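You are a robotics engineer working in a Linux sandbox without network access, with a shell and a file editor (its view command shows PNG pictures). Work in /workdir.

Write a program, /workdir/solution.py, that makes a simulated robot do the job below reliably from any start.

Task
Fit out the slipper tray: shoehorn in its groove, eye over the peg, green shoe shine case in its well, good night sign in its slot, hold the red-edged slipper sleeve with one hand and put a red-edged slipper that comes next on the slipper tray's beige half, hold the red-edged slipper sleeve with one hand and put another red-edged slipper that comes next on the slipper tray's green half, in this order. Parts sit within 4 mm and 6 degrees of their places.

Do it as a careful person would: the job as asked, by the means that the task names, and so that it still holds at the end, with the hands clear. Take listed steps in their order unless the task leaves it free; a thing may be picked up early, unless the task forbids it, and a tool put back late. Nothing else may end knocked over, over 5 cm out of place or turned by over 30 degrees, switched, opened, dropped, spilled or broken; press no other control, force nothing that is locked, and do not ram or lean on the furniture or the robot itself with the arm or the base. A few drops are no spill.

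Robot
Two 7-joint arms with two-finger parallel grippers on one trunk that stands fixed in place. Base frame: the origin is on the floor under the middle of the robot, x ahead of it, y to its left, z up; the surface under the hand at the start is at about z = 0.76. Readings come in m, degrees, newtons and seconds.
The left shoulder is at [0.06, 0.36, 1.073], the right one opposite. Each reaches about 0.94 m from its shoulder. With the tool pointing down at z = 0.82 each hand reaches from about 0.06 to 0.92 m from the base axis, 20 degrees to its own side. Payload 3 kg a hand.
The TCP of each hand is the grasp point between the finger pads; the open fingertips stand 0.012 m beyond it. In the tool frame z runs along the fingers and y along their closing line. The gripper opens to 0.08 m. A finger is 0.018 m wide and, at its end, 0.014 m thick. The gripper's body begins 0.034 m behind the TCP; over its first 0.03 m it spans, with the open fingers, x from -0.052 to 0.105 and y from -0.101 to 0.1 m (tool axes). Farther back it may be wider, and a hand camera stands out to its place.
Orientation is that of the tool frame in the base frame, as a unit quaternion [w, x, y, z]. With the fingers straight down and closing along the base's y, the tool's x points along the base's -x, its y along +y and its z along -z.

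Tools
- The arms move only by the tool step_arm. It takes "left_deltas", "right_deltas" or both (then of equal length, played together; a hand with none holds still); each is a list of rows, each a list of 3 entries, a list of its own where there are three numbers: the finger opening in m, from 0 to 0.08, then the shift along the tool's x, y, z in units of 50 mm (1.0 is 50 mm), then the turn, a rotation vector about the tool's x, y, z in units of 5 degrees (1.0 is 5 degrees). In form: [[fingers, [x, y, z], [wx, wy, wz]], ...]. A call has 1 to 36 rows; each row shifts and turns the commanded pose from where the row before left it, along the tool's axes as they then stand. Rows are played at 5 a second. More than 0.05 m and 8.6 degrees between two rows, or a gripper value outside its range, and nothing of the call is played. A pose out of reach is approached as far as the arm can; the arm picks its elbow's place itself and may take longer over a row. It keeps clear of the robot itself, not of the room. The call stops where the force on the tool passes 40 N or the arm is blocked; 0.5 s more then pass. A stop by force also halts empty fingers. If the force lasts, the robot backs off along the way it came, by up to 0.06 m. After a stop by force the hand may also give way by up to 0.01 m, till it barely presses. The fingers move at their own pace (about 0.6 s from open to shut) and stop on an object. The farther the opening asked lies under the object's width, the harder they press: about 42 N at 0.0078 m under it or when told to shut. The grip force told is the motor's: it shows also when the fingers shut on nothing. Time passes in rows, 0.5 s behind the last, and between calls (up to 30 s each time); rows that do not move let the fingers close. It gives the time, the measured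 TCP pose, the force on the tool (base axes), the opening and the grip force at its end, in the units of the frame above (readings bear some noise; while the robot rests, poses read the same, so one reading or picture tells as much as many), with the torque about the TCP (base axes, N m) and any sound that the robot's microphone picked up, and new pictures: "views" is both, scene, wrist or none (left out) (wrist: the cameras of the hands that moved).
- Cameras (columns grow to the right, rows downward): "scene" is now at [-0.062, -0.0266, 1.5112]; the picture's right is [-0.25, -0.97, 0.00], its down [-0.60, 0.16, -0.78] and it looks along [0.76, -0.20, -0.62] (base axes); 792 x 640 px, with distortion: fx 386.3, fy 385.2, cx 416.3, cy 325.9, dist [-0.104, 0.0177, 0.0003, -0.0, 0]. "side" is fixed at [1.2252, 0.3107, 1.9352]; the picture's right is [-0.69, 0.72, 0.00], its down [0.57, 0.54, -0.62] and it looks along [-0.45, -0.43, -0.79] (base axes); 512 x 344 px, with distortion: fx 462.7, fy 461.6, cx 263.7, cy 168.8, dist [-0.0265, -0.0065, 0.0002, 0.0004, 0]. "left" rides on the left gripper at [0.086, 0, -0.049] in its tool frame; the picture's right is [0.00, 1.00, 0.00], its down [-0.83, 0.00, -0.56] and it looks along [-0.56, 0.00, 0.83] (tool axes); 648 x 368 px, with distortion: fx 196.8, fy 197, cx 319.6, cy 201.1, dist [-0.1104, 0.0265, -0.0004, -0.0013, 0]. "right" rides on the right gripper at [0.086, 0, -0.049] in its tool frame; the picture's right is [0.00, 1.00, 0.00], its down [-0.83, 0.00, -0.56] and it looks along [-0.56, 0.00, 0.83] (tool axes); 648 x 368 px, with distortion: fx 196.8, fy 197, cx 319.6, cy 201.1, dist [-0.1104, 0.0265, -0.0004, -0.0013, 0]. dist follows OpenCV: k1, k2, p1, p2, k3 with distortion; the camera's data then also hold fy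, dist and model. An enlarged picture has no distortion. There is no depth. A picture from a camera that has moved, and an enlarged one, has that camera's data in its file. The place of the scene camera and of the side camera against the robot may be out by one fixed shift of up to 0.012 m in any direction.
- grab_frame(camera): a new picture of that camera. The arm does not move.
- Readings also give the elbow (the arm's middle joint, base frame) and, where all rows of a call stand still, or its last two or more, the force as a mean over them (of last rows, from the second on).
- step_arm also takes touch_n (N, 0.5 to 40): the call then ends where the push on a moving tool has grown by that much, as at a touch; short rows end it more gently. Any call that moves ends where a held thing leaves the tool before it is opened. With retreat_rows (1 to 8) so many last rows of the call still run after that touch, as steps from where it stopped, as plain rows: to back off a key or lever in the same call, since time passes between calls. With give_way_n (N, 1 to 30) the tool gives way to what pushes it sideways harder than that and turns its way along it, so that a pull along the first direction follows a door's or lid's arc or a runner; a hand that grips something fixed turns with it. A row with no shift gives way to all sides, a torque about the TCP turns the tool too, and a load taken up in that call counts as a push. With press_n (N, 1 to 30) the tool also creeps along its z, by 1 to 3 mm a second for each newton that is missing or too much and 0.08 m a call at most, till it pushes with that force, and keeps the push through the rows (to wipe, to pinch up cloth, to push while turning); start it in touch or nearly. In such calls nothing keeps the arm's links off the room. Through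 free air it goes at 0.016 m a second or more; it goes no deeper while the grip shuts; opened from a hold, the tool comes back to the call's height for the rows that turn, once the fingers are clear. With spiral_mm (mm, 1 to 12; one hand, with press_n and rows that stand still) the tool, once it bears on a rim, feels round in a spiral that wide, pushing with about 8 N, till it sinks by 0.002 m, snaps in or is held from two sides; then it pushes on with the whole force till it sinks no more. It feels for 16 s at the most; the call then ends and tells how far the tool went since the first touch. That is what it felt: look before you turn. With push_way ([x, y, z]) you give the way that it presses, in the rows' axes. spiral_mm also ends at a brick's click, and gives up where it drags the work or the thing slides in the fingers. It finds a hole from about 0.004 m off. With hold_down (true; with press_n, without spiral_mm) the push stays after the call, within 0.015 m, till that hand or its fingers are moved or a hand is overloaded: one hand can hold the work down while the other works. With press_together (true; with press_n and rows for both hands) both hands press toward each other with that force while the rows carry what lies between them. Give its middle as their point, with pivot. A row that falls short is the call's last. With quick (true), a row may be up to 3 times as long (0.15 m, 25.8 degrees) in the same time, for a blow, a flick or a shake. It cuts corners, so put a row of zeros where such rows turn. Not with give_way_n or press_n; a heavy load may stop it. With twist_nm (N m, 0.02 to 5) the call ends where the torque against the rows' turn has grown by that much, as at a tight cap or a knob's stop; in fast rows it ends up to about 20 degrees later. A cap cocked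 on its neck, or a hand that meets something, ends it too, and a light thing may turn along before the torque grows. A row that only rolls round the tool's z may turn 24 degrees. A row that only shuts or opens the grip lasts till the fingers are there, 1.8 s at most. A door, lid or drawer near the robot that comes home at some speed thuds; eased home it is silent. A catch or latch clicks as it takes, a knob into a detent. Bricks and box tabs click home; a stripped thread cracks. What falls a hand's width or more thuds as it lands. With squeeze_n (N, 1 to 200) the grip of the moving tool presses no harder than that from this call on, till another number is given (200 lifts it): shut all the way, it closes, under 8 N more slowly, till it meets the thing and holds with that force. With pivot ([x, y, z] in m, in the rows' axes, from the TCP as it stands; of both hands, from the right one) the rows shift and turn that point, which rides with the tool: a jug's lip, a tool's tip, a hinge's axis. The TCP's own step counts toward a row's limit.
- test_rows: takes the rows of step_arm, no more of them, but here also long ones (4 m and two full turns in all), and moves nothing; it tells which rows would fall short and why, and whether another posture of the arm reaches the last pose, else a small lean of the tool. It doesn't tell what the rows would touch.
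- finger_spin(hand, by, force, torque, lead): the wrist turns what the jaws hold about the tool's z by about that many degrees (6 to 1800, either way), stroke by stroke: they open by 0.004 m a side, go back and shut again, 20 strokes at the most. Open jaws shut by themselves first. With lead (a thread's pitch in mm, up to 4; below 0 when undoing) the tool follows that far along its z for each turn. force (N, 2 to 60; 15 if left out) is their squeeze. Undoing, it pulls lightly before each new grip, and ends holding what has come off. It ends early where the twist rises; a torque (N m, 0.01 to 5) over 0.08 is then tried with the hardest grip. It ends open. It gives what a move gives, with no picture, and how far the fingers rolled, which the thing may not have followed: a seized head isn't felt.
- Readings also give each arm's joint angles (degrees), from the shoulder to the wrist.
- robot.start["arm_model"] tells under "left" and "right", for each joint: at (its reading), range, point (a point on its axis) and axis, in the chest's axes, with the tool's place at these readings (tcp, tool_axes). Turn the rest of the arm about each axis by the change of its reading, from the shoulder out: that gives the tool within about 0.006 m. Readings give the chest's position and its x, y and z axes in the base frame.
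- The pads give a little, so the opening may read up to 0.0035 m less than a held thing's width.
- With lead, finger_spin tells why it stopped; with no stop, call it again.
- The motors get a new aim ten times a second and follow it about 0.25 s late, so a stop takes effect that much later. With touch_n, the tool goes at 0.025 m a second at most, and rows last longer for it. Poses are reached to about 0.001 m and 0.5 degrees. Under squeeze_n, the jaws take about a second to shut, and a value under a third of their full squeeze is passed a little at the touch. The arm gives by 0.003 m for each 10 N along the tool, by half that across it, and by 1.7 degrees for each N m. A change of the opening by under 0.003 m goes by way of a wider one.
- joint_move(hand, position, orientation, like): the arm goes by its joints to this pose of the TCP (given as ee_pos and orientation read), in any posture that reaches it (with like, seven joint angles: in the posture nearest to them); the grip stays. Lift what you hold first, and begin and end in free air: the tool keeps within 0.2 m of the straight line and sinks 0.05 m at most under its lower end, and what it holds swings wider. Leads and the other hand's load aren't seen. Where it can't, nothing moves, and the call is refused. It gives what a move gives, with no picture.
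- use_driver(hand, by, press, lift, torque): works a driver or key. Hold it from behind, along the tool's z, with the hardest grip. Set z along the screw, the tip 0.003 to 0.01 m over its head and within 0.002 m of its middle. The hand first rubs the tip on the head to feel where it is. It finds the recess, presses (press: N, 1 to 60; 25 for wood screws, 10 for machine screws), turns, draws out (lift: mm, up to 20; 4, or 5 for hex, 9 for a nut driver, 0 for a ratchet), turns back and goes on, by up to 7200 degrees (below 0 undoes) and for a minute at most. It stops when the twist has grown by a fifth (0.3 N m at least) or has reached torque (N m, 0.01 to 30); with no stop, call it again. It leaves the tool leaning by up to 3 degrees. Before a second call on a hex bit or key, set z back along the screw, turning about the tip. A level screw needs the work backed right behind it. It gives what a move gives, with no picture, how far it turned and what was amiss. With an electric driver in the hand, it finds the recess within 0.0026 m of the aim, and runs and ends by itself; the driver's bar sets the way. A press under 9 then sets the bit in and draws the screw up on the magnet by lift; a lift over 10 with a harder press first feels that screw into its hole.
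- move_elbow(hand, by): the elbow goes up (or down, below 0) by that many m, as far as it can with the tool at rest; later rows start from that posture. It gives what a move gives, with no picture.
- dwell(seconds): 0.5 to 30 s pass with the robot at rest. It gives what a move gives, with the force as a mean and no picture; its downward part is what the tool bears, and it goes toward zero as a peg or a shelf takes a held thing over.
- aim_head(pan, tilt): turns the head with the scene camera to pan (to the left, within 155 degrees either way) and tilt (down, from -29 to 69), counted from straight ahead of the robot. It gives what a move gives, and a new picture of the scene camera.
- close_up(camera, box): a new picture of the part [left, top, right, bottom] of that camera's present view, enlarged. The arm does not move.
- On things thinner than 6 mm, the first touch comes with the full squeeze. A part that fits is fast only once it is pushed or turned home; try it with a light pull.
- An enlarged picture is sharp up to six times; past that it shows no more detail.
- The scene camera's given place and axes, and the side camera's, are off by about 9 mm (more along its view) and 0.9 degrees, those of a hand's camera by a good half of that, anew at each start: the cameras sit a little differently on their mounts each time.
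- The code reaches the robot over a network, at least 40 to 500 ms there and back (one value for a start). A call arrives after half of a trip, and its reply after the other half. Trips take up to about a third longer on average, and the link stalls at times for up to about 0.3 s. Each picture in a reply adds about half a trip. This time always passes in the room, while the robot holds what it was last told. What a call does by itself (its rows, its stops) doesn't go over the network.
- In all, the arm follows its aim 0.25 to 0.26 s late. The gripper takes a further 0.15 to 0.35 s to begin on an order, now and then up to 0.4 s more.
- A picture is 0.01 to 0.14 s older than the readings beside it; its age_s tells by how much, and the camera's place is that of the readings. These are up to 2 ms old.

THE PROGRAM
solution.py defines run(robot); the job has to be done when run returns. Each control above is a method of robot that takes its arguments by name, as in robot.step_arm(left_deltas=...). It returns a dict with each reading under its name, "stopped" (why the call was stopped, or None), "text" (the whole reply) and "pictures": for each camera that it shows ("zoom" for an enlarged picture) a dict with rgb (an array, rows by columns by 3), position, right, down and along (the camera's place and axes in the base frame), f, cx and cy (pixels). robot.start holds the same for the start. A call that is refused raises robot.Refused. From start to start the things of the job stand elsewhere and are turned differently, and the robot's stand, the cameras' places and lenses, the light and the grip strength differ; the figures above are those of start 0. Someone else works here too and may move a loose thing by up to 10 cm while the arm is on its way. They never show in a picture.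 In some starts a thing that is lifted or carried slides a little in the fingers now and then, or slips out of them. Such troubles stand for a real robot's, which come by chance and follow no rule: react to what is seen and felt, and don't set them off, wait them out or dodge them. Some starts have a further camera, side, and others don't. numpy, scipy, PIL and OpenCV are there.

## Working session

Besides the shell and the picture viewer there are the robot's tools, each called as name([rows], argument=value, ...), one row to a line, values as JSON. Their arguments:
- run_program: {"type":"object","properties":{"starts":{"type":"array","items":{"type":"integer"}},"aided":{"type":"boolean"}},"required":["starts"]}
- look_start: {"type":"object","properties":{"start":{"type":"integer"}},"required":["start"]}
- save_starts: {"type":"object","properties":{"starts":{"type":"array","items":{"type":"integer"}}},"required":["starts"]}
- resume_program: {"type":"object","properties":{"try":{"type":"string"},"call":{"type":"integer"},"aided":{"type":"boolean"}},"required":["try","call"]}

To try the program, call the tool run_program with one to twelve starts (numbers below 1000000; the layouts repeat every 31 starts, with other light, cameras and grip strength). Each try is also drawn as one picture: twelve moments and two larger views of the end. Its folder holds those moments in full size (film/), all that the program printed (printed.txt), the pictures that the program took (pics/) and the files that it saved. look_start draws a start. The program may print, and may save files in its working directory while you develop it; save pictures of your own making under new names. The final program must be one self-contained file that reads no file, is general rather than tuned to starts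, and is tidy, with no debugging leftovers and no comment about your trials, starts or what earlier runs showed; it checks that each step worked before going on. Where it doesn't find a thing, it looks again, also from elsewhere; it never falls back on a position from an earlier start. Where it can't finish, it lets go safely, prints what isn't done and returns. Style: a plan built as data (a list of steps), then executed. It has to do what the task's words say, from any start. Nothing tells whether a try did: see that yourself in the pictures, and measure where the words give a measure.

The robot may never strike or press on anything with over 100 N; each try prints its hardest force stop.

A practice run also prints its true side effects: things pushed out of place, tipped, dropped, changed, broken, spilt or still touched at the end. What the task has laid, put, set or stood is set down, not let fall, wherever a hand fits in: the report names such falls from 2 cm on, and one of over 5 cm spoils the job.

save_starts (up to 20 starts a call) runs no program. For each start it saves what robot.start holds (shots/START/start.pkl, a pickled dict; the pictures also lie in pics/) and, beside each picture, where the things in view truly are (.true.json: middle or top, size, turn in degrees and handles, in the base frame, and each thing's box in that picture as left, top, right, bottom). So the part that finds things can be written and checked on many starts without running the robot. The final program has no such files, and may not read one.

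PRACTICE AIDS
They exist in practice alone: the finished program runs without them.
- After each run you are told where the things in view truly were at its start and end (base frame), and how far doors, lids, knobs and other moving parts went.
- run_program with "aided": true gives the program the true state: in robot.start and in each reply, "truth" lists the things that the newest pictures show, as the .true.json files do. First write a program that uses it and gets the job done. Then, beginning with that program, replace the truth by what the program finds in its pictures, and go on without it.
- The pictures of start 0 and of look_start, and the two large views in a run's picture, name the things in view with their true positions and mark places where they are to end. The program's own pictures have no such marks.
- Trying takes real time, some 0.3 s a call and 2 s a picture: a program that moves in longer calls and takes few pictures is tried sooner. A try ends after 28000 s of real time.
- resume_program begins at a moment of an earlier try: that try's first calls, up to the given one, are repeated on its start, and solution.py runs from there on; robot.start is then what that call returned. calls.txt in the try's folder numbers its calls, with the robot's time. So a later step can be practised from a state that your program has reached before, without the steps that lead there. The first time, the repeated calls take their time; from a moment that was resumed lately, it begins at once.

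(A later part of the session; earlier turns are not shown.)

```bash
cd /workdir && cat src/a_base.py src/b_sight.py
```

```text
"""Fit out the slipper tray: shoehorn, shoe shine case, good night sign and two slippers.

Poses are 4x4 matrices in the base frame, lengths are in metres and angles in degrees.
The right hand looks and places; the left hand holds the slipper sleeve.
"""
from dataclasses import dataclass
from itertools import product

import cv2
import numpy as np
from numpy.linalg import inv, norm
from scipy.interpolate import CubicSpline
from scipy.optimize import least_squares
from scipy.spatial.transform import Rotation


class Setback(Exception):
    """A step did not go as planned."""


# ---------------------------------------------------------------- poses

def frame(place=(0, 0, 0), yaw=0.0, tilt=0.0, roll=0.0):
    pose = np.eye(4)
    pose[:3, :3] = Rotation.from_euler("ZYX", [yaw, tilt, roll], degrees=True).as_matrix()
    pose[:3, 3] = place
    return pose


def twist(shift_and_turn):
    """The pose for a shift and a rotation vector in radians."""
    pose = np.eye(4)
    pose[:3, :3] = Rotation.from_rotvec(shift_and_turn[3:]).as_matrix()
    pose[:3, 3] = shift_and_turn[:3]
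    return pose


DOWN = np.diag([-1.0, 1.0, -1.0, 1.0])


def tool(place, yaw=0.0, tilt=0.0, roll=0.0):
    """Fingers down. At yaw 0 the camera is on the robot's side; tilt raises the camera's side."""
    return frame(place, yaw, tilt, roll) @ DOWN


def shifted(pose, x=0.0, y=0.0, z=0.0):
    return frame((x, y, z)) @ pose


def at_height(pose, z):
    return shifted(pose, z=z - pose[2, 3])


def carry(pose, points):
    return np.asarray(points, float) @ pose[:3, :3].T + pose[:3, 3]


def heading(pose):
    return np.degrees(np.arctan2(pose[1, 0], pose[0, 0]))


def turn_of(pose):
    return Rotation.from_matrix(pose[:3, :3]).as_rotvec(degrees=True)


def apart(a, b):
    """Distance and angle between two poses."""
    step = inv(a) @ b
    return norm(step[:3, 3]), norm(turn_of(step))


def tool_angles(pose):
    """Yaw, tilt and roll of a tool pose, with the yaw unwound as the wrist has to take it."""
    yaw, tilt, roll = Rotation.from_matrix((pose @ DOWN)[:3, :3]).as_euler("ZYX", degrees=True)
    return np.array([(yaw + 125) % 360 - 125, tilt, roll])


# ---------------------------------------------------------------- arms

ROW_SHIFT, ROW_TURN, CALL_ROWS = 0.047, 8.2, 36
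TIP = 0.0125
WIDE_OPEN = 0.08
SHOULDERS = {"left": (0.06, 0.36, 1.073), "right": (0.06, -0.36, 1.073)}
WRIST_BEHIND, WRIST_ASIDE, ARM_LENGTH = 0.207, 0.088, 0.719


def between(start, goal, pace=ROW_SHIFT):
    """Tool poses along the straight leg from start to goal, none farther apart than pace."""
    first = np.r_[start[:3, 3], tool_angles(start)]
    leg = np.r_[goal[:3, 3], tool_angles(goal)] - first
    count = int(max(norm(leg[:3]) / pace, (np.hypot(*leg[3:5]) + abs(leg[5])) / ROW_TURN)) + 1
    return [tool(point[:3], *point[3:]) for point in np.linspace(first, first + leg, count + 1)[1:]]


class Arm:
    """One arm and its latest readings. Rows count from its aim, which the tool follows within a millimetre.
    The trail is the way that the tool has come in its last few rows."""

    def __init__(self, robot, side, readings):
        self.robot, self.side, self.readings = robot, side, readings
        self.opening = WIDE_OPEN
        self.aim = self.pose
        self.trail = [self.aim]

    @property
    def pose(self):
        w, x, y, z = self.readings[self.side + "_orientation"]
        pose = frame(self.readings[self.side + "_ee_pos"])
        pose[:3, :3] = Rotation.from_quat([x, y, z, w]).as_matrix()
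        return pose

    @property
    def width(self):
        return self.readings[self.side + "_grip_width"]

    @property
    def squeeze(self):
        return self.readings[self.side + "_grip_force"]

    @property
    def holds(self):
        """Whether the shut fingers have something between them. A fold of film takes hardly any squeeze."""
        return self.opening == 0 and self.width > 0.0007 and (self.squeeze > 2 or self.width < 0.003)

    def spare_reach(self, pose):
        """How much farther the arm could stretch with the tool at pose."""
        wrist = pose[:3, 3] - WRIST_BEHIND * pose[:3, 2] - SHOULDERS[self.side]
        return ARM_LENGTH - np.hypot(norm(np.cross(wrist, pose[:3, 2])) - WRIST_ASIDE, wrist @ pose[:3, 2])

    def track(self, way, pace=ROW_SHIFT):
        poses = [self.aim]
        for goal in way:
            poses += between(poses[-1], goal, pace)
        return poses

    def rows(self, track):
        steps = [inv(a) @ b for a, b in zip(track, track[1:])]
        return [[self.opening, (step[:3, 3] / 0.05).tolist(), (turn_of(step) / 5).tolist()] for step in steps]

    def still(self, count):
        return [[self.opening, [0, 0, 0], [0, 0, 0]]] * count

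    def play(self, rows, **options):
        """Play rows. Gives the reason why they were stopped, or None."""
        for first in range(0, len(rows), CALL_ROWS):
            piece = rows[first:first + CALL_ROWS]
            reply = self.robot.step_arm(**{self.side + "_deltas": piece}, **options)
            self.readings.update(reply)
            aims = []
            for _, shift, turn in piece:
                self.aim = self.aim @ twist(np.r_[np.multiply(shift, 0.05), np.radians(turn) * 5])
                aims.append(self.aim)
            reached = np.argmin([norm(aim - self.pose) for aim in aims])
            self.trail = (self.trail + aims[:reached + 1])[-8:]
            lag = inv(self.aim) @ self.pose
            lost = reply["stopped"] or "press_n" in options or norm(lag[:3, 3]) > 0.004
            self.aim = self.pose if lost else self.aim @ twist(0.3 * np.r_[lag[:3, 3], np.radians(turn_of(lag))])
            if reply["stopped"]:
                return reply["stopped"]
        return None

    def can(self, *way):
        """Whether the joints allow the way."""
        track = self.track(way)
        stride = (len(track) - 1) // (CALL_ROWS - 1) + 1
        rows = self.rows(track[:-1:stride] + track[-1:])
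        return "every row is in reach" in self.robot.test_rows(**{self.side + "_deltas": rows})["text"]

    def move(self, *way, pace=ROW_SHIFT, rest=0, **options):
        track = self.track(way, pace)
        for first in range(0, len(track) - 1, CALL_ROWS - rest):
            piece = track[first:first + CALL_ROWS - rest + 1]
            stopped = self.play(self.rows(piece) + self.still(rest), **options)
            distance, angle = apart(self.pose, piece[-1])
            if stopped or distance > 0.008 or angle > 4:
                raise Setback(f"the {self.side} arm did not arrive: {stopped or 'out of reach'}")

    def nudge(self, x=0.0, y=0.0, z=0.0, pace=ROW_SHIFT, **options):
        self.move(shifted(self.aim, x, y, z), pace=pace, **options)

    def trim(self, goal):
        """Take out the last millimetre or two to goal."""
        for _ in range(2):
            miss = (goal - self.pose)[:3, 3]
            if norm(miss) > 0.0008:
                self.nudge(*(0.8 * miss))

    def feel(self, depth, force=3.0, pace=0.002):
        """Creep down by depth. True if the tool met something on the way."""
        return bool(self.play(self.rows(self.track([shifted(self.aim, z=-depth)], pace)), touch_n=force))

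    def press(self, force, *way, pace=0.008, rest=0):
        """Follow way while pressing straight down."""
        downward = (-self.pose[2, :3]).tolist()
        return self.play(self.rows(self.track(way, pace)) + self.still(rest), press_n=force, push_way=downward)

    def grip(self, opening, rows=1, **options):
        self.opening = opening
        self.play(self.still(rows), **options)


# ---------------------------------------------------------------- the hand camera

CAMERA_IN_TOOL = tool((0, 0, 0))
CAMERA_IN_TOOL[:3] = np.array([[0, -0.8268, -0.5625, 0.086], [1, 0, 0, 0], [0, -0.5625, 0.8268, -0.049]])
PLUMB = 34.2


def looking(point, distance, yaw=0.0, tilt=PLUMB):
    """The tool pose from which the hand camera faces point; at the tilt PLUMB it looks straight down."""
    turned = tool((0, 0, 0), yaw, tilt)
    return shifted(turned, *(np.asarray(point) - carry(turned @ CAMERA_IN_TOOL, (0, 0, distance))))


# ---------------------------------------------------------------- edges

BRIGHTER = (0.33, 0.34, 0.33)
DARKER = (-0.6, -0.2, -0.2)
PALER = (0.0, 0.2, 0.8)
LESS_RED = (-0.6, 1.0, 0.0)
GREENER = (-1.6, 1.6, 0.0)
REDDER = (1.0, -1.0, 0.0)


def edge(points, outward, along=None, contrast=BRIGHTER, stripe=0.0, hides_wall=False):
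    """Edge points as rows: place, way out, way along, the side from which it shows (zero for any),
    what the inner side has more of (in log RGB), and its half width if it is a stripe.
    With hides_wall it counts only while the wall under it is hidden."""
    along = np.cross((0, 0, 1), outward) if along is None else along
    shows_from = hides_wall * np.subtract((0, 0, 0.1), outward)
    return np.c_[np.hstack(np.broadcast_arrays(points, outward, along, shows_from)),
                 np.tile(np.r_[contrast, stripe], (len(points), 1))]


def line(start, end, outward, spacing=0.003, **kind):
    span = np.subtract(end, start)
    count = int(np.clip(norm(span) / spacing, 4, 40))
    return edge(np.linspace(start, end, count + 2)[1:-1], outward, span / norm(span), **kind)


def arc(centre, radius, start=0, end=360, count=36, **kind):
    angles = np.radians(start + (np.arange(count) + 0.5) * (end - start) / count)
    outward = np.c_[np.cos(angles), np.sin(angles), 0 * angles]
    return edge(centre + radius * outward, outward, **kind)


def rectangle(x0, x1, y0, y1, z, corner=0.0, **kind):
    sides = [line((x0 + corner, y0, z), (x1 - corner, y0, z), (0, -1, 0), **kind),
             line((x0 + corner, y1, z), (x1 - corner, y1, z), (0, 1, 0), **kind),
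             line((x0, y0 + corner, z), (x0, y1 - corner, z), (-1, 0, 0), **kind),
             line((x1, y0 + corner, z), (x1, y1 - corner, z), (1, 0, 0), **kind)]
    centres = [(x1 - corner, y1 - corner), (x0 + corner, y1 - corner), (x0 + corner, y0 + corner), (x1 - corner, y0 + corner)]
    bends = [arc((x, y, z), corner, 90 * k, 90 * k + 90, 5, **kind) for k, (x, y) in enumerate(centres) if corner]
    return np.vstack(sides + bends)


def mirrored(side):
    """A closed outline from its left side."""
    return np.vstack([side, side[::-1] * (1, -1)])


def curve(side, z, count, **kind):
    """Edge points along both sides of a smooth outline whose left side runs toward +x."""
    run = np.r_[0, np.cumsum(norm(np.diff(side, axis=0), axis=1))]
    spline, stations = CubicSpline(run, side), np.linspace(0, run[-1], 2 * count + 1)[1::2]
    outward = spline(stations, 1)[:, ::-1] * (-1, 1)
    outward /= norm(outward, axis=1, keepdims=True)
    return edge(np.c_[mirrored(spline(stations)), np.full(2 * count, z)], np.c_[mirrored(outward), np.zeros(2 * count)], **kind)


def hollow(edges):
    """The same edges round an opening."""
    return np.c_[edges[:, :3], -edges[:, 3:6], edges[:, 6:]]


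def on_wall(edges):
    """The same outline as the lower edge of a band on the walls."""
    return np.c_[edges[:, :3], np.tile((0, 0, -1), (len(edges), 1)), edges[:, 6:9], edges[:, 3:6] - (0, 0, 0.15), edges[:, 12:]]


def moved(edges, pose):
    return np.c_[carry(pose, edges[:, :3]), (edges[:, 3:12].reshape(-1, 3) @ pose[:3, :3].T).reshape(-1, 9), edges[:, 12:]]


def box(x, y, z):
    return np.array(list(product(x, y, z)), float)


def hand_boxes(opening):
    """Lowest and highest corners, in the tool's axes, of fingertips, finger shanks, body and camera."""
    inner = opening / 2
    return np.array([[(-0.0095, inner, -0.008), (0.0095, inner + 0.015, TIP)],
                     [(-0.0095, -inner - 0.015, -0.008), (0.0095, -inner, TIP)],
                     [(-0.012, inner, -0.034), (0.012, inner + 0.028, -0.008)],
                     [(-0.012, -inner - 0.028, -0.034), (0.012, -inner, -0.008)],
                     [(-0.052, -0.102, -0.13), (0.034, 0.102, -0.034)],
                     [(0.034, -0.04, -0.09), (0.106, 0.04, -0.034)]])


def gap(boxes, pose, points):
    """The least distance from the boxes, standing at pose, to the points."""
    local = carry(inv(pose), points)
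    outside = np.maximum(boxes[:, None, 0] - local, local - boxes[:, None, 1])
    return (norm(np.maximum(outside, 0), axis=-1) + np.minimum(outside.max(-1), 0)).min()


def lowest(boxes, pose):
    return min(carry(pose, box(*corners.T))[:, 2].min() for corners in boxes)


# ---------------------------------------------------------------- pictures

class View:
    """A picture of the hand camera. mount is the camera's true pose in the frame of its given one,
    and offset the fixed shift of its given places against the readings of the hand."""

    def __init__(self, picture, hand, mount, offset):
        self.picture, self.hand, self.mount = picture, hand, mount
        self.given = frame(picture["position"] - offset)
        axes = np.array([picture["right"], picture["down"], picture["along"]], float).T
        self.given[:3, :3] = Rotation.from_matrix(axes).as_matrix()
        blur = 0.7 if "dist" in picture else 1.1
        self.tones = np.log(cv2.GaussianBlur(picture["rgb"].astype(np.float32), (0, 0), blur) + 4)
        self.clear = np.ones(self.tones.shape[:2], np.uint8)
        self.hide(carry(hand, box((-0.05, 0.034), (-0.102, 0.102), (-0.036, -0.032))))

    @property
    def camera(self):
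        return self.given @ self.mount

    def pixels(self, points):
        local = carry(inv(self.camera), points)
        depth = np.maximum(local[..., 2], 0.25 * norm(local, axis=-1))
        x, y = local[..., 0] / depth, local[..., 1] / depth
        k1, k2, p1, p2, _ = self.picture.get("dist", np.zeros(5))
        square = x * x + y * y
        gain = 1 + k1 * square + k2 * square ** 2
        x, y = (x * gain + 2 * p1 * x * y + p2 * (square + 2 * x * x),
                y * gain + 2 * p2 * x * y + p1 * (square + 2 * y * y))
        f = self.picture["f"]
        return np.stack([f * x + self.picture["cx"], self.picture.get("fy", f) * y + self.picture["cy"]], -1) - 0.5

    def hide(self, corners):
        """Leave out what the body with these corners covers."""
        cv2.fillConvexPoly(self.clear, cv2.convexHull(self.pixels(corners).round().astype(np.int32)), 0)

    def hide_fingers(self, opening):
        for low, high in hand_boxes(opening)[:4]:
            self.hide(carry(self.hand, box(*zip(low - 0.002, high + 0.002))))

    def sample(self, pixels):
        """Log RGB at a grid of pixels, and where that is worth anything."""
        grid = np.clip(pixels, -99, 9999).astype(np.float32)
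        return (cv2.remap(self.tones, grid, None, cv2.INTER_CUBIC, borderMode=cv2.BORDER_REPLICATE),
                cv2.remap(self.clear, grid, None, cv2.INTER_NEAREST) > 0)

    def edges(self, edges, pose, reach):
        """Look across each edge point for the real edge. Gives the points in sight, where the edge is,
        the way across it, the pixels in a metre, and whether an edge was there."""
        points, outward, along, shows_from = np.hsplit(moved(edges, pose)[:, :12], 4)
        contrast, stripe = edges[:, None, 12:15], edges[:, 15]
        middle = self.pixels(points)
        along = self.pixels(points + 1e-4 * along) - middle
        along /= norm(along, axis=1, keepdims=True) + 1e-12
        across = along[:, ::-1] * (1, -1)
        scale = ((self.pixels(points + 1e-4 * outward) - middle) * across).sum(1) / 1e-4
        across, scale = across * np.sign(scale)[:, None], abs(scale) + 1e-9
        window = np.maximum(reach * scale, 1.6)
        offsets = window[:, None] * np.linspace(-1, 1, 41)
        flank = np.maximum(stripe * 2 * scale, np.where(stripe, 1.8, 0.9))[:, None]

        def profile(shift):
            line_of_sight = middle[:, None] + across[:, None] * (offsets + shift)[..., None]
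            tones, clear = zip(*(self.sample(line_of_sight + k * along[:, None]) for k in (-1.5, 0, 1.5)))
            return (np.mean(tones, 0) * contrast).sum(-1), np.all(clear, (0, 2))

        (inside, clear_in), (centre, _), (outside, clear_out) = profile(-flank), profile(0), profile(flank)
        brightest = np.maximum(inside, outside)
        step = np.exp(inside - brightest.max(1, keepdims=True)) - np.exp(outside - brightest.max(1, keepdims=True))
        strength = np.where(stripe[:, None], centre - (inside + outside) / 2 - 0.3 * abs(inside - outside), step)
        best = (strength * (1 - 0.4 * np.linspace(-1, 1, 41) ** 2)).argmax(1)
        peak = np.clip(best, 1, 39)
        rows = np.arange(len(edges))
        before, top, after = (strength[rows, peak + k] for k in (-1, 0, 1))
        fine = np.clip(0.5 * (before - after) / np.minimum(before - 2 * top + after, -1e-9), -2, 2)
        spot = middle + across * (offsets[rows, peak] + fine * window / 20)[:, None]
        seen = clear_in & clear_out & (scale > 60) & (((self.camera[:3, 3] - points) * shows_from).sum(1) >= 0)
        return edges[seen, :3], spot[seen], across[seen], scale[seen], ((best == peak) & (top > 0.025))[seen]

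    def misses(self, sighting, pose, tolerance=0.00012):
        """How far the edges of a sighting lie from those of the thing at pose, in their own uncertainties."""
        points, spots, across, scale, found = sighting
        miss = ((self.pixels(carry(pose, points)) - spots) * across).sum(1) / np.hypot(0.25, tolerance * scale)
        return np.where(found, miss, 9.0)


def tamed(misses, limit):
    """Misses whose squares add up to a Cauchy loss, so that stray edges count for little."""
    return np.sign(misses) * limit * np.sqrt(np.log1p((misses / limit) ** 2))


FLAT = (0.02, 0.02, 0.0001, 0.001, 0.001, 0.2)
ON_TABLE = (0.01, 0.01, 0.0002, 0.0005, 0.0005, 0.05)
LEANING = (0.005, 0.005, 0.0002, 0.001, 0.05, 0.1)
FREE = (0.02, 0.02, 0.003, 0.03, 0.05, 0.2)
ASKEW = (0.02, 0.02, 0.006, 0.1, 0.1, 0.2)
BETWEEN_PADS = (0.003, 0.0001, 0.003, 0.003, 0.05, 0.003)


def fit(views, edges, pose, reaches, slack=FLAT, tolerance=0.00012, fewest=16):
    """Move pose, within slack, till the edges lie on those in the pictures.
    Gives the pose and the share of the edge points in sight that agree with it, if there are not too few."""
    change = np.zeros(6)
    for reach in reaches:
        sightings = [view.edges(edges, pose @ twist(change * slack), reach) for view in views]

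        def misses(trial):
            return np.concatenate([v.misses(s, pose @ twist(trial * slack), tolerance) for v, s in zip(views, sightings)])

        limit = max(1.2, 0.12 * reach / tolerance)
        change = least_squares(lambda c: np.r_[0.5 * tamed(misses(c), limit), c], change, max_nfev=25).x
    agree = abs(misses(change)) < 2.5
    return pose @ twist(change * slack), agree.mean() if len(agree) >= fewest else 0.0


# ---------------------------------------------------------------- finding things by colour and outline

# Middle and spread of log(green / red) and log(green / blue).
COLOURS = {"wood": (-0.27, 0.55, 0.16, 0.17), "beige": (-0.15, 0.35, 0.13, 0.12),
           "green": (0.19, 0.25, 0.22, 0.16), "pale": (-0.08, 0.08, 0.17, 0.12)}


def likeness(tones, colour):
    red, blue, red_spread, blue_spread = COLOURS[colour]
    square = (((tones[..., 1] - tones[..., 0] - red) / red_spread) ** 2
              + ((tones[..., 1] - tones[..., 2] - blue) / blue_spread) ** 2)
    return 1 / (1 + square ** 2)


def distinct(peaks, distance, angle):
    """Of (score, pose) pairs that lie close together the best one only, in the order of their scores."""
    places = []
    for score, pose in sorted(peaks, key=lambda peak: -peak[0])[:60]:
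        if all(np.any(np.greater(apart(pose, other), (distance, angle))) for _, other in places):
            places.append((score, pose))
    return places


def search(view, patches, floor, area, cell, turns, leave_out=()):
    """Slide coloured polygons, each at its height over the floor, across a plan of the area (x0, x1, y0, y1).
    Gives distinct places as (score, pose), the best first."""
    x, y = np.meshgrid(np.arange(*area[:2], cell), np.arange(*area[2:], cell))
    wanted = np.ones(x.shape, np.uint8)
    for corners in leave_out:
        cv2.fillConvexPoly(wanted, cv2.convexHull(((corners[:, :2] - area[::2]) / cell).round().astype(np.int32)), 0)
    plans = []
    for colour, level, _ in patches:
        tones, clear = view.sample(view.pixels(np.stack([x, y, 0 * x + floor + level], -1)))
        plans.append(np.where(clear & (wanted > 0), likeness(tones, colour), 0.25).astype(np.float32))
    half = int(max(norm(polygon, axis=1).max() for *_, polygon in patches) / cell) + 8
    peaks = []
    for turn in turns:
        score = np.zeros(x.shape, np.float32)
        for plan, (*_, polygon) in zip(plans, patches):
            inside = np.zeros((2 * half + 1,) * 2, np.uint8)
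            corners = (polygon @ frame(yaw=turn)[:2, :2].T / cell + half) * 16
            cv2.fillPoly(inside, [corners.round().astype(np.int32)], 1, shift=4)
            border = cv2.dilate(inside, np.ones((11, 11))) - cv2.dilate(inside, np.ones((3, 3)))
            score += cv2.filter2D(plan, -1, inside / inside.sum() - border / border.sum(), borderType=cv2.BORDER_REPLICATE)
        for _ in range(3):
            row, column = np.unravel_index(score.argmax(), score.shape)
            peaks.append((score[row, column] / len(patches), frame((x[row, column], y[row, column], floor), turn)))
            cv2.circle(score, (int(column), int(row)), half // 2, 0, -1)
    return distinct(peaks, 0.4 * half * cell, 30)


def scan(view, edges, pose, span, turns=(0,), cell=0.002):
    """Slide and turn the edges within span (x, y) of pose. Gives distinct poses at which they stand out, the best first."""
    shifts = box(*(np.arange(-half, half + cell / 2, cell) for half in span), (0,)) @ pose[:3, :3].T
    peaks = []
    for turn in turns:
        turned = pose @ frame(yaw=turn)
        points, outward, _, shows_from, contrast, stripe = np.hsplit(moved(edges, turned), (3, 6, 9, 12, 15))
        inside, centre, outside = (view.sample(view.pixels(shifts[:, None] + points + side * outward))
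                                   for side in (-0.0025, 0, 0.0025))
        seen = inside[1] & outside[1] & (((view.camera[:3, 3] - points) * shows_from).sum(1) >= 0)
        inside, centre, outside = ((tones * contrast).sum(-1) for tones, _ in (inside, centre, outside))
        step = np.where(stripe.T, centre - np.maximum(inside, outside), inside - outside)
        score = (seen * np.tanh(step / 0.1)).sum(1)
        for _ in range(2):
            peaks.append((score.max(), shifted(turned, *shifts[score.argmax()])))
            score[norm(shifts - shifts[score.argmax()], axis=1) < 0.008] = -np.inf
    return [pose for _, pose in distinct(peaks, 0.008, 12)]


def redness(view, points):
    tones, _ = view.sample(view.pixels(points)[None])
    return tones[0] @ REDDER


def oblong(x0, x1, y0, y1):
    return np.array([(x0, y0), (x1, y0), (x1, y1), (x0, y1)], float)
```

```bash
cd /workdir && cat src/c_things.py; sed -n 1,200p src/d_job.py
```

```text
# ---------------------------------------------------------------- the things

@dataclass(eq=False)
class Thing:
    """Looks and bulk of a thing, in its own frame, whose origin lies on its underside.
    It stands that high over the desk, unless it has come down on one of its bases."""
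    name: str
    patches: list
    turns: range
    edges: np.ndarray
    solids: list
    least_match: float
    stands_on: float = 0.0
    bases: tuple = ()
    cell: float = 0.002
    tolerance: float = 0.00012

    def points(self, pose):
        """Points all over the thing's bulk."""
        grids = [[np.linspace(a, b, int((b - a) / 0.012) + 2) for a, b in solid] for solid in self.solids]
        return carry(pose, np.vstack([box(*grid) for grid in grids]))

    @property
    def boxes(self):
        return np.array(self.solids).transpose(0, 2, 1)

    @property
    def height(self):
        return self.boxes[:, 1, 2].max()

    @property
    def top(self):
        return frame((0, 0, self.height))

    @property
    def middle(self):
        return frame(self.boxes.mean((0, 1)))

    def corners(self, pose):
        return [carry(pose, box(*solid)) for solid in self.solids]


@dataclass(eq=False)
class Part(Thing):
    """A thing with a seat in the tray. A grip is a tool pose in the part's frame and the width that it spans;
    a spare grip only takes it to a stage on the mat, where it can be gripped anew.
    The part first meets the tray at the height entry, and leaves its seat in view when held that far aside."""
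    seat: np.ndarray = None
    entry: float = 0.0
    rim: float = 0.0
    aside: float = 0.0
    grips: tuple = ()
    spare_grips: tuple = ()
    stages: tuple = ()
    two_way: bool = False
    leans: tuple = (0,)
    slack: tuple = FLAT
    near_edges: np.ndarray = None
    held_edges: np.ndarray = None


MAT, RIM, BAR, BLOCK, PEG = 0.0055, 0.009, 0.0199, 0.0169, 0.0297
STAGE, HALF_TURN = frame((-0.066, -0.07, MAT), -90), frame(yaw=180)
RINGS = np.vstack([arc((x, 0, 0.0058), 0.024, stripe=0.001) for x in (-0.066, 0.066)])
TRAY = Thing(
    "slipper tray", [("green", MAT, oblong(-0.131, 0, -0.152, 0.152)), ("beige", MAT, oblong(0, 0.131, -0.152, 0.152))],
    range(0, 360, 4),
    np.vstack([RINGS,
               line((-0.1345, 0.152, BAR), (0.1345, 0.152, BAR), (0, -1, 0), contrast=(0, -1, 0), hides_wall=True),
               line((-0.1345, 0.2038, BAR), (0.1345, 0.2038, BAR), (0, 1, 0), contrast=(-1, 1, 0.3)),
               line((-0.1305, -0.15, 0.0057), (-0.1305, 0.15, 0.0057), (-1, 0, 0), hides_wall=True),
               line((0.1308, -0.15, 0.0057), (0.1308, 0.15, 0.0057), (1, 0, 0), hides_wall=True),
               line((-0.13, -0.1518, 0.0057), (0.13, -0.1518, 0.0057), (0, -1, 0), hides_wall=True),
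               hollow(rectangle(-0.1243, -0.0613, 0.1596, 0.1963, BAR)),
               hollow(rectangle(-0.0463, 0.1223, 0.1588, 0.1972, BAR)),
               hollow(rectangle(0.1406, 0.1476, -0.036, 0.036, BLOCK))]),
    [((-0.136, 0.136), (-0.157, 0.152), (0, MAT)), ((-0.135, 0.135), (0.152, 0.204), (0, BAR)),
     ((-0.136, -0.131), (-0.157, 0.152), (0, RIM)), ((0.131, 0.136), (-0.157, 0.152), (0, RIM)),
     ((-0.136, 0.136), (-0.157, -0.152), (0, RIM))], 0.9, cell=0.004)

# The shoehorn's origin is under its eye, with the blade toward -x.
HORN_SIDE = np.array([(0.013, 0.011), (-0.07, 0.011), (-0.1, 0.0165), (-0.128, 0.017), (-0.14, 0.008)])
HORN_EDGES = np.vstack([line((-0.0697, y, 0.0155), (0.013, y, 0.0155), (0, np.sign(y), 0), hides_wall=True) for y in (-0.011, 0.011)]
                       + [line((0.013, -0.011, 0.0155), (0.013, 0.011, 0.0155), (1, 0, 0), 0.0015, hides_wall=True),
                          hollow(arc((0, 0, 0.0155), 0.0042, count=24))])
HORN = Part(
    "shoehorn", [("wood", 0.013, mirrored(HORN_SIDE))], range(0, 360, 5), HORN_EDGES,
    [((-0.07, 0.013), (-0.011, 0.011), (0, 0.016)), ((-0.14, -0.07), (-0.0175, 0.0175), (0, 0.016))], 1.4, bases=(TRAY,),
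    seat=frame((0.104, 0.1779, 0.012)), entry=PEG, rim=BAR, near_edges=HORN_EDGES, held_edges=HORN_EDGES,
    grips=[(tool((x, 0, 0.0195), 180, 25), 0.022) for x in (-0.054, -0.042)],
    spare_grips=[(tool((x, 0, 0.017 + 0.00025 * abs(roll)), yaw, 0, roll), 0.022)
                 for roll in (0, 8, -8) for x in (-0.056, -0.04) for yaw in (0, 180)], stages=[STAGE])

CASE_EMBLEM = arc((0, 0, 0.026), 0.00725, stripe=0.00045)
CASE_TOP = rectangle(-0.0296, 0.0296, -0.0163, 0.0163, 0.0238, 0.01, contrast=GREENER, hides_wall=True)
CASE_SEAM = on_wall(rectangle(-0.03, 0.03, -0.0166, 0.0166, 0.0118, 0.01, contrast=DARKER))
CASE_FOOT = on_wall(rectangle(-0.0299, 0.0299, -0.017, 0.017, 0.0001, 0.01))
CASE = Part(
    "shoe shine case", [("green", 0.024, oblong(-0.029, 0.029, -0.016, 0.016))], range(0, 180, 6),
    np.vstack([CASE_EMBLEM, CASE_TOP]), [((-0.03, 0.03), (-0.017, 0.017), (0, 0.026))], 0.7, bases=(TRAY,),
    seat=frame((-0.0928, 0.1779, 0.012)), entry=BAR, rim=BAR, aside=0.04, two_way=True,
    near_edges=np.vstack([CASE_EMBLEM, CASE_TOP, CASE_SEAM]), held_edges=np.vstack([CASE_EMBLEM, CASE_SEAM, CASE_FOOT]),
    grips=[(tool((0, 0, 0.0228 + 0.00012 * tilt), yaw, tilt), width) for tilt in (12, 24, 0)
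           for yaw, width in ((180, 0.034), (0, 0.034), (90, 0.06), (-90, 0.06))])

# The sign's faces look along x, and the camera is on the +x side when it is gripped. It may lean in its slot.
SIGN_FACE = np.vstack([moved(arc((0, 0, 0), 0.0068, stripe=0.0004, contrast=DARKER), frame((0.0025, 0, 0.0431), tilt=90)),
                       line((-0.0023, -0.035, 0.055), (-0.0023, 0.035, 0.055), (-1, 0, 0), contrast=PALER)]
                      + [line((0.002, y, 0.014), (0.002, y, 0.053), (0, np.sign(y), 0), contrast=PALER) for y in (-0.035, 0.035)])
SIGN = Part(
    "good night sign", [("wood", 0.012, oblong(-0.018, 0.018, -0.042, 0.042)),
                        ("pale", 0.06, oblong(-0.002, 0.002, -0.034, 0.034))], range(0, 180, 4),
    np.vstack([rectangle(-0.0025, 0.0025, -0.035, 0.035, 0.055, spacing=0.002),
               rectangle(-0.018, 0.018, -0.042, 0.042, 0.0102, hides_wall=True)]),
    [((-0.0025, 0.0025), (-0.035, 0.035), (0, 0.055))], 1.08, stands_on=0.0048, bases=(TRAY,),
    seat=frame((0.1441, 0, 0.005)), entry=BLOCK, rim=BLOCK, aside=0.012, two_way=True, leans=(0, -5, 5, -10, 10),
    slack=LEANING, near_edges=SIGN_FACE,
    held_edges=np.vstack([SIGN_FACE, line((0.0025, -0.035, 0.0004), (0.0025, 0.035, 0.0004), (0, 0, -1), 0.002, contrast=PALER)]),
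    grips=[(tool((0, 0, 0.04), 180, 40), 0.07)])

PARTS = [HORN, CASE, SIGN]
HOLDER = Thing(
    "sign holder", SIGN.patches[:1], SIGN.turns, rectangle(-0.018, 0.018, -0.042, 0.042, 0.015, hides_wall=True),
    [((-0.018, 0.018), (-0.042, 0.042), (0, 0.015))], 1.1)

# A sign that has fallen flat has its top toward -x. The hand stands it up with a quarter turn about the fingers' closing line.
STOOD_UP = frame((-0.0025, 0, 0.0275), tilt=90)
FLAT_SIGN_EDGES = np.vstack([arc((-0.0156, 0, 0.005), 0.0068, count=48, stripe=0.0004, contrast=DARKER),
                             rectangle(-0.0275, 0.0275, -0.035, 0.035, 0.005, contrast=PALER, hides_wall=True),
                             on_wall(rectangle(-0.0275, 0.0275, -0.035, 0.035, 0.0002, contrast=PALER))])
FLAT_SIGN = Part(
    "fallen sign", [("pale", 0.012, oblong(-0.027, 0.027, -0.034, 0.034))], range(0, 360, 6), FLAT_SIGN_EDGES,
    [((-0.0275, 0.0275), (-0.035, 0.035), (0, 0.005))], 1.4, bases=(TRAY, HOLDER),
    slack=ASKEW, near_edges=FLAT_SIGN_EDGES, held_edges=FLAT_SIGN_EDGES,
    spare_grips=[(tool((-0.018, 0, 0.0155), 0, tilt), 0.07) for tilt in (-20, -16, -12)],
    stages=[STAGE @ STOOD_UP, STAGE @ HALF_TURN @ STOOD_UP])

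# The middle of a slipper's red edging, from the heel to the toe.
SLIPPER_SIDE = np.array([(0, 0), (0.0048, 0.018), (0.0155, 0.0315), (0.04, 0.0402), (0.095, 0.044), (0.155, 0.0526),
                         (0.21, 0.056), (0.25, 0.0465), (0.272, 0.026), (0.2805, 0)])
HEEL_IN_SLEEVE = 0.0345

# A slipper's origin is where its heel is gripped, and x runs toward the toe.
SOLE, SLIPPER_LENGTH = 0.0065, 0.272
INSOLE_SIDE = np.array([(-0.0087, 0), (-0.0058, 0.0145), (0, 0.0239), (0.01, 0.0322), (0.02, 0.0361), (0.04, 0.0377),
                        (0.06, 0.0388), (0.085, 0.041), (0.11, 0.0443)])
HEEL = curve(INSOLE_SIDE[:7], SOLE, 18, contrast=LESS_RED)
INSOLE = curve(INSOLE_SIDE, SOLE, 36, contrast=LESS_RED)
BEIGE_SLIPPER, GREEN_SLIPPER = SLIPPERS = [Part(
    f"slipper for the {half} half", [("pale", SOLE, mirrored(SLIPPER_SIDE) - (0.012, 0))], range(0, 360, 5), INSOLE,
    [((-0.016, 0.1), (-0.048, 0.048), (0, 0.008)), ((0.1, 0.25), (-0.06, 0.06), (0, 0.016)),
     ((0.25, 0.272), (-0.04, 0.04), (0, 0.014))], 1.2, cell=0.004,
    tolerance=0.0006, seat=frame((x, -0.134, MAT), 90)) for half, x in (("beige", 0.0655), ("green", -0.0655))]

# The sleeve's origin is at its mouth, and x runs into it. The edging that shows through tells it from other sleeves.
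SLEEVE = Thing(
    "slipper sleeve", [("pale", 0.008, oblong(0, 0.322, -0.071, 0.071))], range(0, 360, 5),
    np.vstack([line((0, -0.065, 0.006), (0, 0.065, 0.006), (-1, 0, 0), 0.005, contrast=LESS_RED),
               curve(SLIPPER_SIDE + (HEEL_IN_SLEEVE, 0), 0.011, 40, contrast=REDDER, stripe=0.003)]
              + [line((0.005, y, 0.004), (0.26, y, 0.004), (0, np.sign(y), 0), 0.016, contrast=LESS_RED)
                 for y in (-0.072, 0.072)]),
    [((0, 0.322), (-0.073, 0.073), (0, 0.023))], 1.45, cell=0.004, tolerance=0.0008)
SLEEVE_END = np.vstack([line((0.322, -0.06, 0.004), (0.322, 0.06, 0.004), (1, 0, 0), 0.005, contrast=LESS_RED)]
                       + [line((0.1, y, 0.004), (0.31, y, 0.004), (0, np.sign(y), 0), 0.01, contrast=LESS_RED)
                          for y in (-0.07, 0.07)])


# ---------------------------------------------------------------- looking and moving about

DESK = (0.36, 1.06, -0.66, 0.55)
SURVEYS = [((0.68, -0.2), 0, 22), ((0.62, -0.42), 0, 25), ((0.62, 0.05), 25, 15), ((0.6, -0.15), 90, 25),
           ((0.6, 0.15), -90, 42), ((0.85, -0.25), 0, 0)]
LEFT_REST, RIGHT_REST = tool((0.5, 0.47, 1.08)), tool((0.52, -0.36, 1.02), 90)


class Desk:
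    """What the robot knows of the desk, and how it looks and moves there."""

    def __init__(self, robot):
        readings = dict(robot.start)
        self.robot = robot
        self.left, self.right = Arm(robot, "left", readings), Arm(robot, "right", readings)
        self.mount, self.offset = np.eye(4), np.zeros(3)
        self.table = 0.76
        self.places, self.in_tray = {}, set()
        self.held, self.in_hand, self.target = None, None, None
        self.leads = []

    def look(self, points=None):
        """The right hand's picture, and an enlarged one round points."""
        def view(picture):
            seen = View(picture, self.right.pose, self.mount, self.offset)
            if not self.held:
                seen.hide_fingers(self.right.width)
            return seen

        views = [view(self.robot.grab_frame(camera="right")["pictures"]["right"])]
        if points is not None:
            size = np.array(views[0].clear.shape[::-1])
            pixels = np.clip(views[0].pixels(points), 0, size)
            half = size * np.clip((np.ptp(pixels, axis=0) / size).max() / 2 + 0.025, 1 / 12, 0.4)
            middle = np.clip((pixels.min(0) + pixels.max(0)) / 2, half, size - half)
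            frame_box = np.r_[middle - half, middle + half].astype(int).tolist()
            views.append(view(self.robot.close_up(camera="right", box=frame_box)["pictures"]["zoom"]))
        return views

    def grounded(self, thing, pose):
        """The thing's pose when it lies level on what is under its middle."""
        middle = at_height(pose @ thing.middle, self.table + 0.001)[None, :3, 3]
        tops = [solid[1, 2] for base in thing.bases if base in self.places for solid in base.boxes
                if gap(solid[None], self.places[base], middle) < 0]
        return frame((*pose[:2, 3], self.table + max(tops, default=thing.stands_on)), heading(pose))

    def spot(self, view, thing):
        """The thing's pose if the picture shows it, else None."""
        alike = SLIPPERS + [SLEEVE] if thing in SLIPPERS else (TRAY, HORN) if thing in (CASE, SIGN) else ()
        others = [corners for other in alike if other in self.places for corners in other.corners(self.places[other])]
        best, best_match = None, thing.least_match
        for score, pose in search(view, thing.patches, self.table, DESK, thing.cell, thing.turns, others)[:6]:
            if score > 0.25:
                pose, share = fit([view], thing.edges, self.grounded(thing, pose), (0.008, 0.004, 0.002),
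                                  tolerance=max(thing.tolerance, 0.0003))
                if score + share > best_match:
                    best, best_match = pose, score + share
        return best

    def remember(self, thing, pose):
        """What lies in the tray moves with it, and the holder stands under the sign till that is taken."""
        if thing is TRAY:
            pose = frame((*pose[:2, 3], self.table), heading(pose))
            for content in self.in_tray & set(self.places):
                self.places[content] = pose @ inv(self.places[TRAY]) @ self.places[content]
        if thing is SIGN and SIGN not in self.in_tray:
            self.places[HOLDER] = frame((*pose[:2, 3], self.table), heading(pose))
        self.places[thing] = pose

    def note(self, view, *things):
        """Remember the things that the picture shows. Gives the others."""
        missing = []
        for thing in things:
            pose = self.spot(view, thing)
            if pose is None:
                missing.append(thing)
            else:
                self.in_tray.discard(thing)
                self.remember(thing, pose)
        return missing

    def survey(self, *things):
        """Look over the desk from one place after another till all the things have been seen."""
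        for (x, y), yaw, tilt in SURVEYS:
            goal = self.in_reach(looking((x, y, self.table), 0.38, yaw, tilt))
            if self.left.holds and not self.right.can(*self.way(self.right.aim, goal)):
                continue
            self.travel(goal)
            view = self.look()[0]
            things = self.note(view, *things)
            if not things:
                return view
        raise Setback(f"the {things[0].name} is nowhere to be seen")

    def in_reach(self, pose, spare=0.02):
        """The pose, drawn toward the right shoulder till the arm gets there with reach to spare."""
        for _ in range(200):
            if self.right.spare_reach(pose) >= spare:
                break
            pose = shifted(pose, *(0.003 * (SHOULDERS["right"] - pose[:3, 3])[:2]))
        return pose

    def obstacles(self, *but, over=-1.0):
        """Points all over the known things, as far as they are more than over above the desk."""
        points = [thing.points(pose) for thing, pose in self.places.items() if thing not in but]
        return np.vstack([np.zeros((1, 3))] + [some[some[:, 2] > self.table + over] for some in points])

    def way(self, start, goal):
        """Up, across and down, as low as keeps the right hand and its load well over everything."""
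        boxes, points = hand_boxes(self.right.opening), self.obstacles(self.held, over=0.024)

        def clear(pose):
            if lowest(boxes, pose) < self.table + 0.048 or gap(boxes, pose, points) < 0.012:
                return False
            return not self.held or (lowest(self.held.boxes, pose @ self.in_hand) > self.table + 0.036
                                     and gap(self.held.boxes, pose @ self.in_hand, points) > 0.012)

        for height in self.table + np.arange(0.06, 0.2, 0.01):
            ends = [at_height(pose, max(height, pose[2, 3])) for pose in (start, goal)]
            spare = min(0.015, *map(self.right.spare_reach, ends))
            if all(clear(self.in_reach(pose, spare)) for pose in between(*ends, pace=0.02)):
                break
        up = [ends[0]] if height > start[2, 3] else []
        down = [goal] if height > goal[2, 3] else []
        return up + [self.in_reach(pose, spare) for pose in between(*ends, pace=0.9 * ROW_SHIFT)] + down

    def travel(self, goal, **options):
        self.right.move(*self.way(self.right.aim, goal), **options)


# ---------------------------------------------------------------- the tray and its parts

# As (aside from the tray's middle, distance, yaw, tilt).
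CALIBRATION_VIEWS = [(0, 0.24, 0, 0), (0, 0.25, 90, 10), (0, 0.22, 135, 42), (0.08, 0.2, 180, 26), (-0.08, 0.2, 180, 26)]
CLOSING_IN = (0.005, 0.003, 0.0015, 0.001)
PART_SQUEEZE = 35
FAR_REACHES = [HORN.seat @ HORN.grips[0][0], SIGN.seat @ SIGN.grips[0][0], BEIGE_SLIPPER.seat @ tool((0, 0, TIP), roll=-1.5)]


def set_aside(pose, distance):
    """The tool pose, shifted level and away from its camera."""
    return shifted(pose, *(-distance * pose[:2, 0] / norm(pose[:2, 0])))


def best_of(fits, enough):
    """The first of the (pose, share) fits whose share is enough, else the best."""
    best = None, -1.0
    for pose, share in fits:
        if share > enough:
            return pose, share
        best = max(best, (pose, share), key=lambda result: result[1])
    return best


class Fitter(Desk):
    """Seats the shoehorn, the case and the sign."""

    def calibrate(self):
        """Find the tray, and learn from its emblems how the hand camera really sits."""
        self.left.move(LEFT_REST)
        views = [self.survey(TRAY)]
        tray = self.places[TRAY]
        for aside, *stand in CALIBRATION_VIEWS:
            self.travel(self.in_reach(looking(carry(tray, (-0.015, aside, 0)), *stand)), rest=1)
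            views += self.look()
        sightings = {}
        for view in views:
            pose = self.spot(view, TRAY)
            if pose is not None and apart(pose, tray)[0] < 0.035:
                pose, _ = fit([view], RINGS, pose, (0.009, 0.005, 0.002), (0.02, 0.02, 0.01, 0.02, 0.02, 0.1))
                sightings[view] = view.edges(RINGS, pose, 0.0015)
        if len(sightings) < 4:
            raise Setback("the tray's emblems were not seen from enough sides")
        slack = np.array([0.01, 0.01, 0.01, 0.02, 0.02, 0.02, 0.05, 0.05, 0.02, 0.001, 0.001, 0.2])

        def misses(change):
            for view in views:
                view.mount = twist((change * slack)[:6])
            pose = tray @ twist((change * slack)[6:])
            return np.concatenate([view.misses(seen, pose) for view, seen in sightings.items()])

        change = least_squares(lambda c: np.r_[misses(c), c], np.zeros(12), loss="soft_l1").x
        for reach in (0.003, 0.0015):
            sightings = {view: view.edges(RINGS, tray @ twist((change * slack)[6:]), reach) for view in views}
            change = least_squares(lambda c: np.r_[tamed(misses(c), 2), c], change).x
        if np.percentile(abs(misses(change)), 90) > 2.5:
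            raise Setback("the pictures of the tray do not agree")
        offset = np.median([(view.given - view.hand @ CAMERA_IN_TOOL)[:3, 3] for view in views], axis=0)
        self.mount, self.offset = twist((change * slack)[:6]), self.offset + offset
        tray = shifted(tray @ twist((change * slack)[6:]), *-offset)
        self.table = tray[2, 3]
        self.remember(TRAY, tray)
        views[0].mount, views[0].given = self.mount, shifted(views[0].given, *-offset)
        self.note(views[0], *PARTS, SLEEVE)

    def find_things(self):
        missing = [thing for thing in PARTS + [SLEEVE] if thing not in self.places]
        if missing:
```

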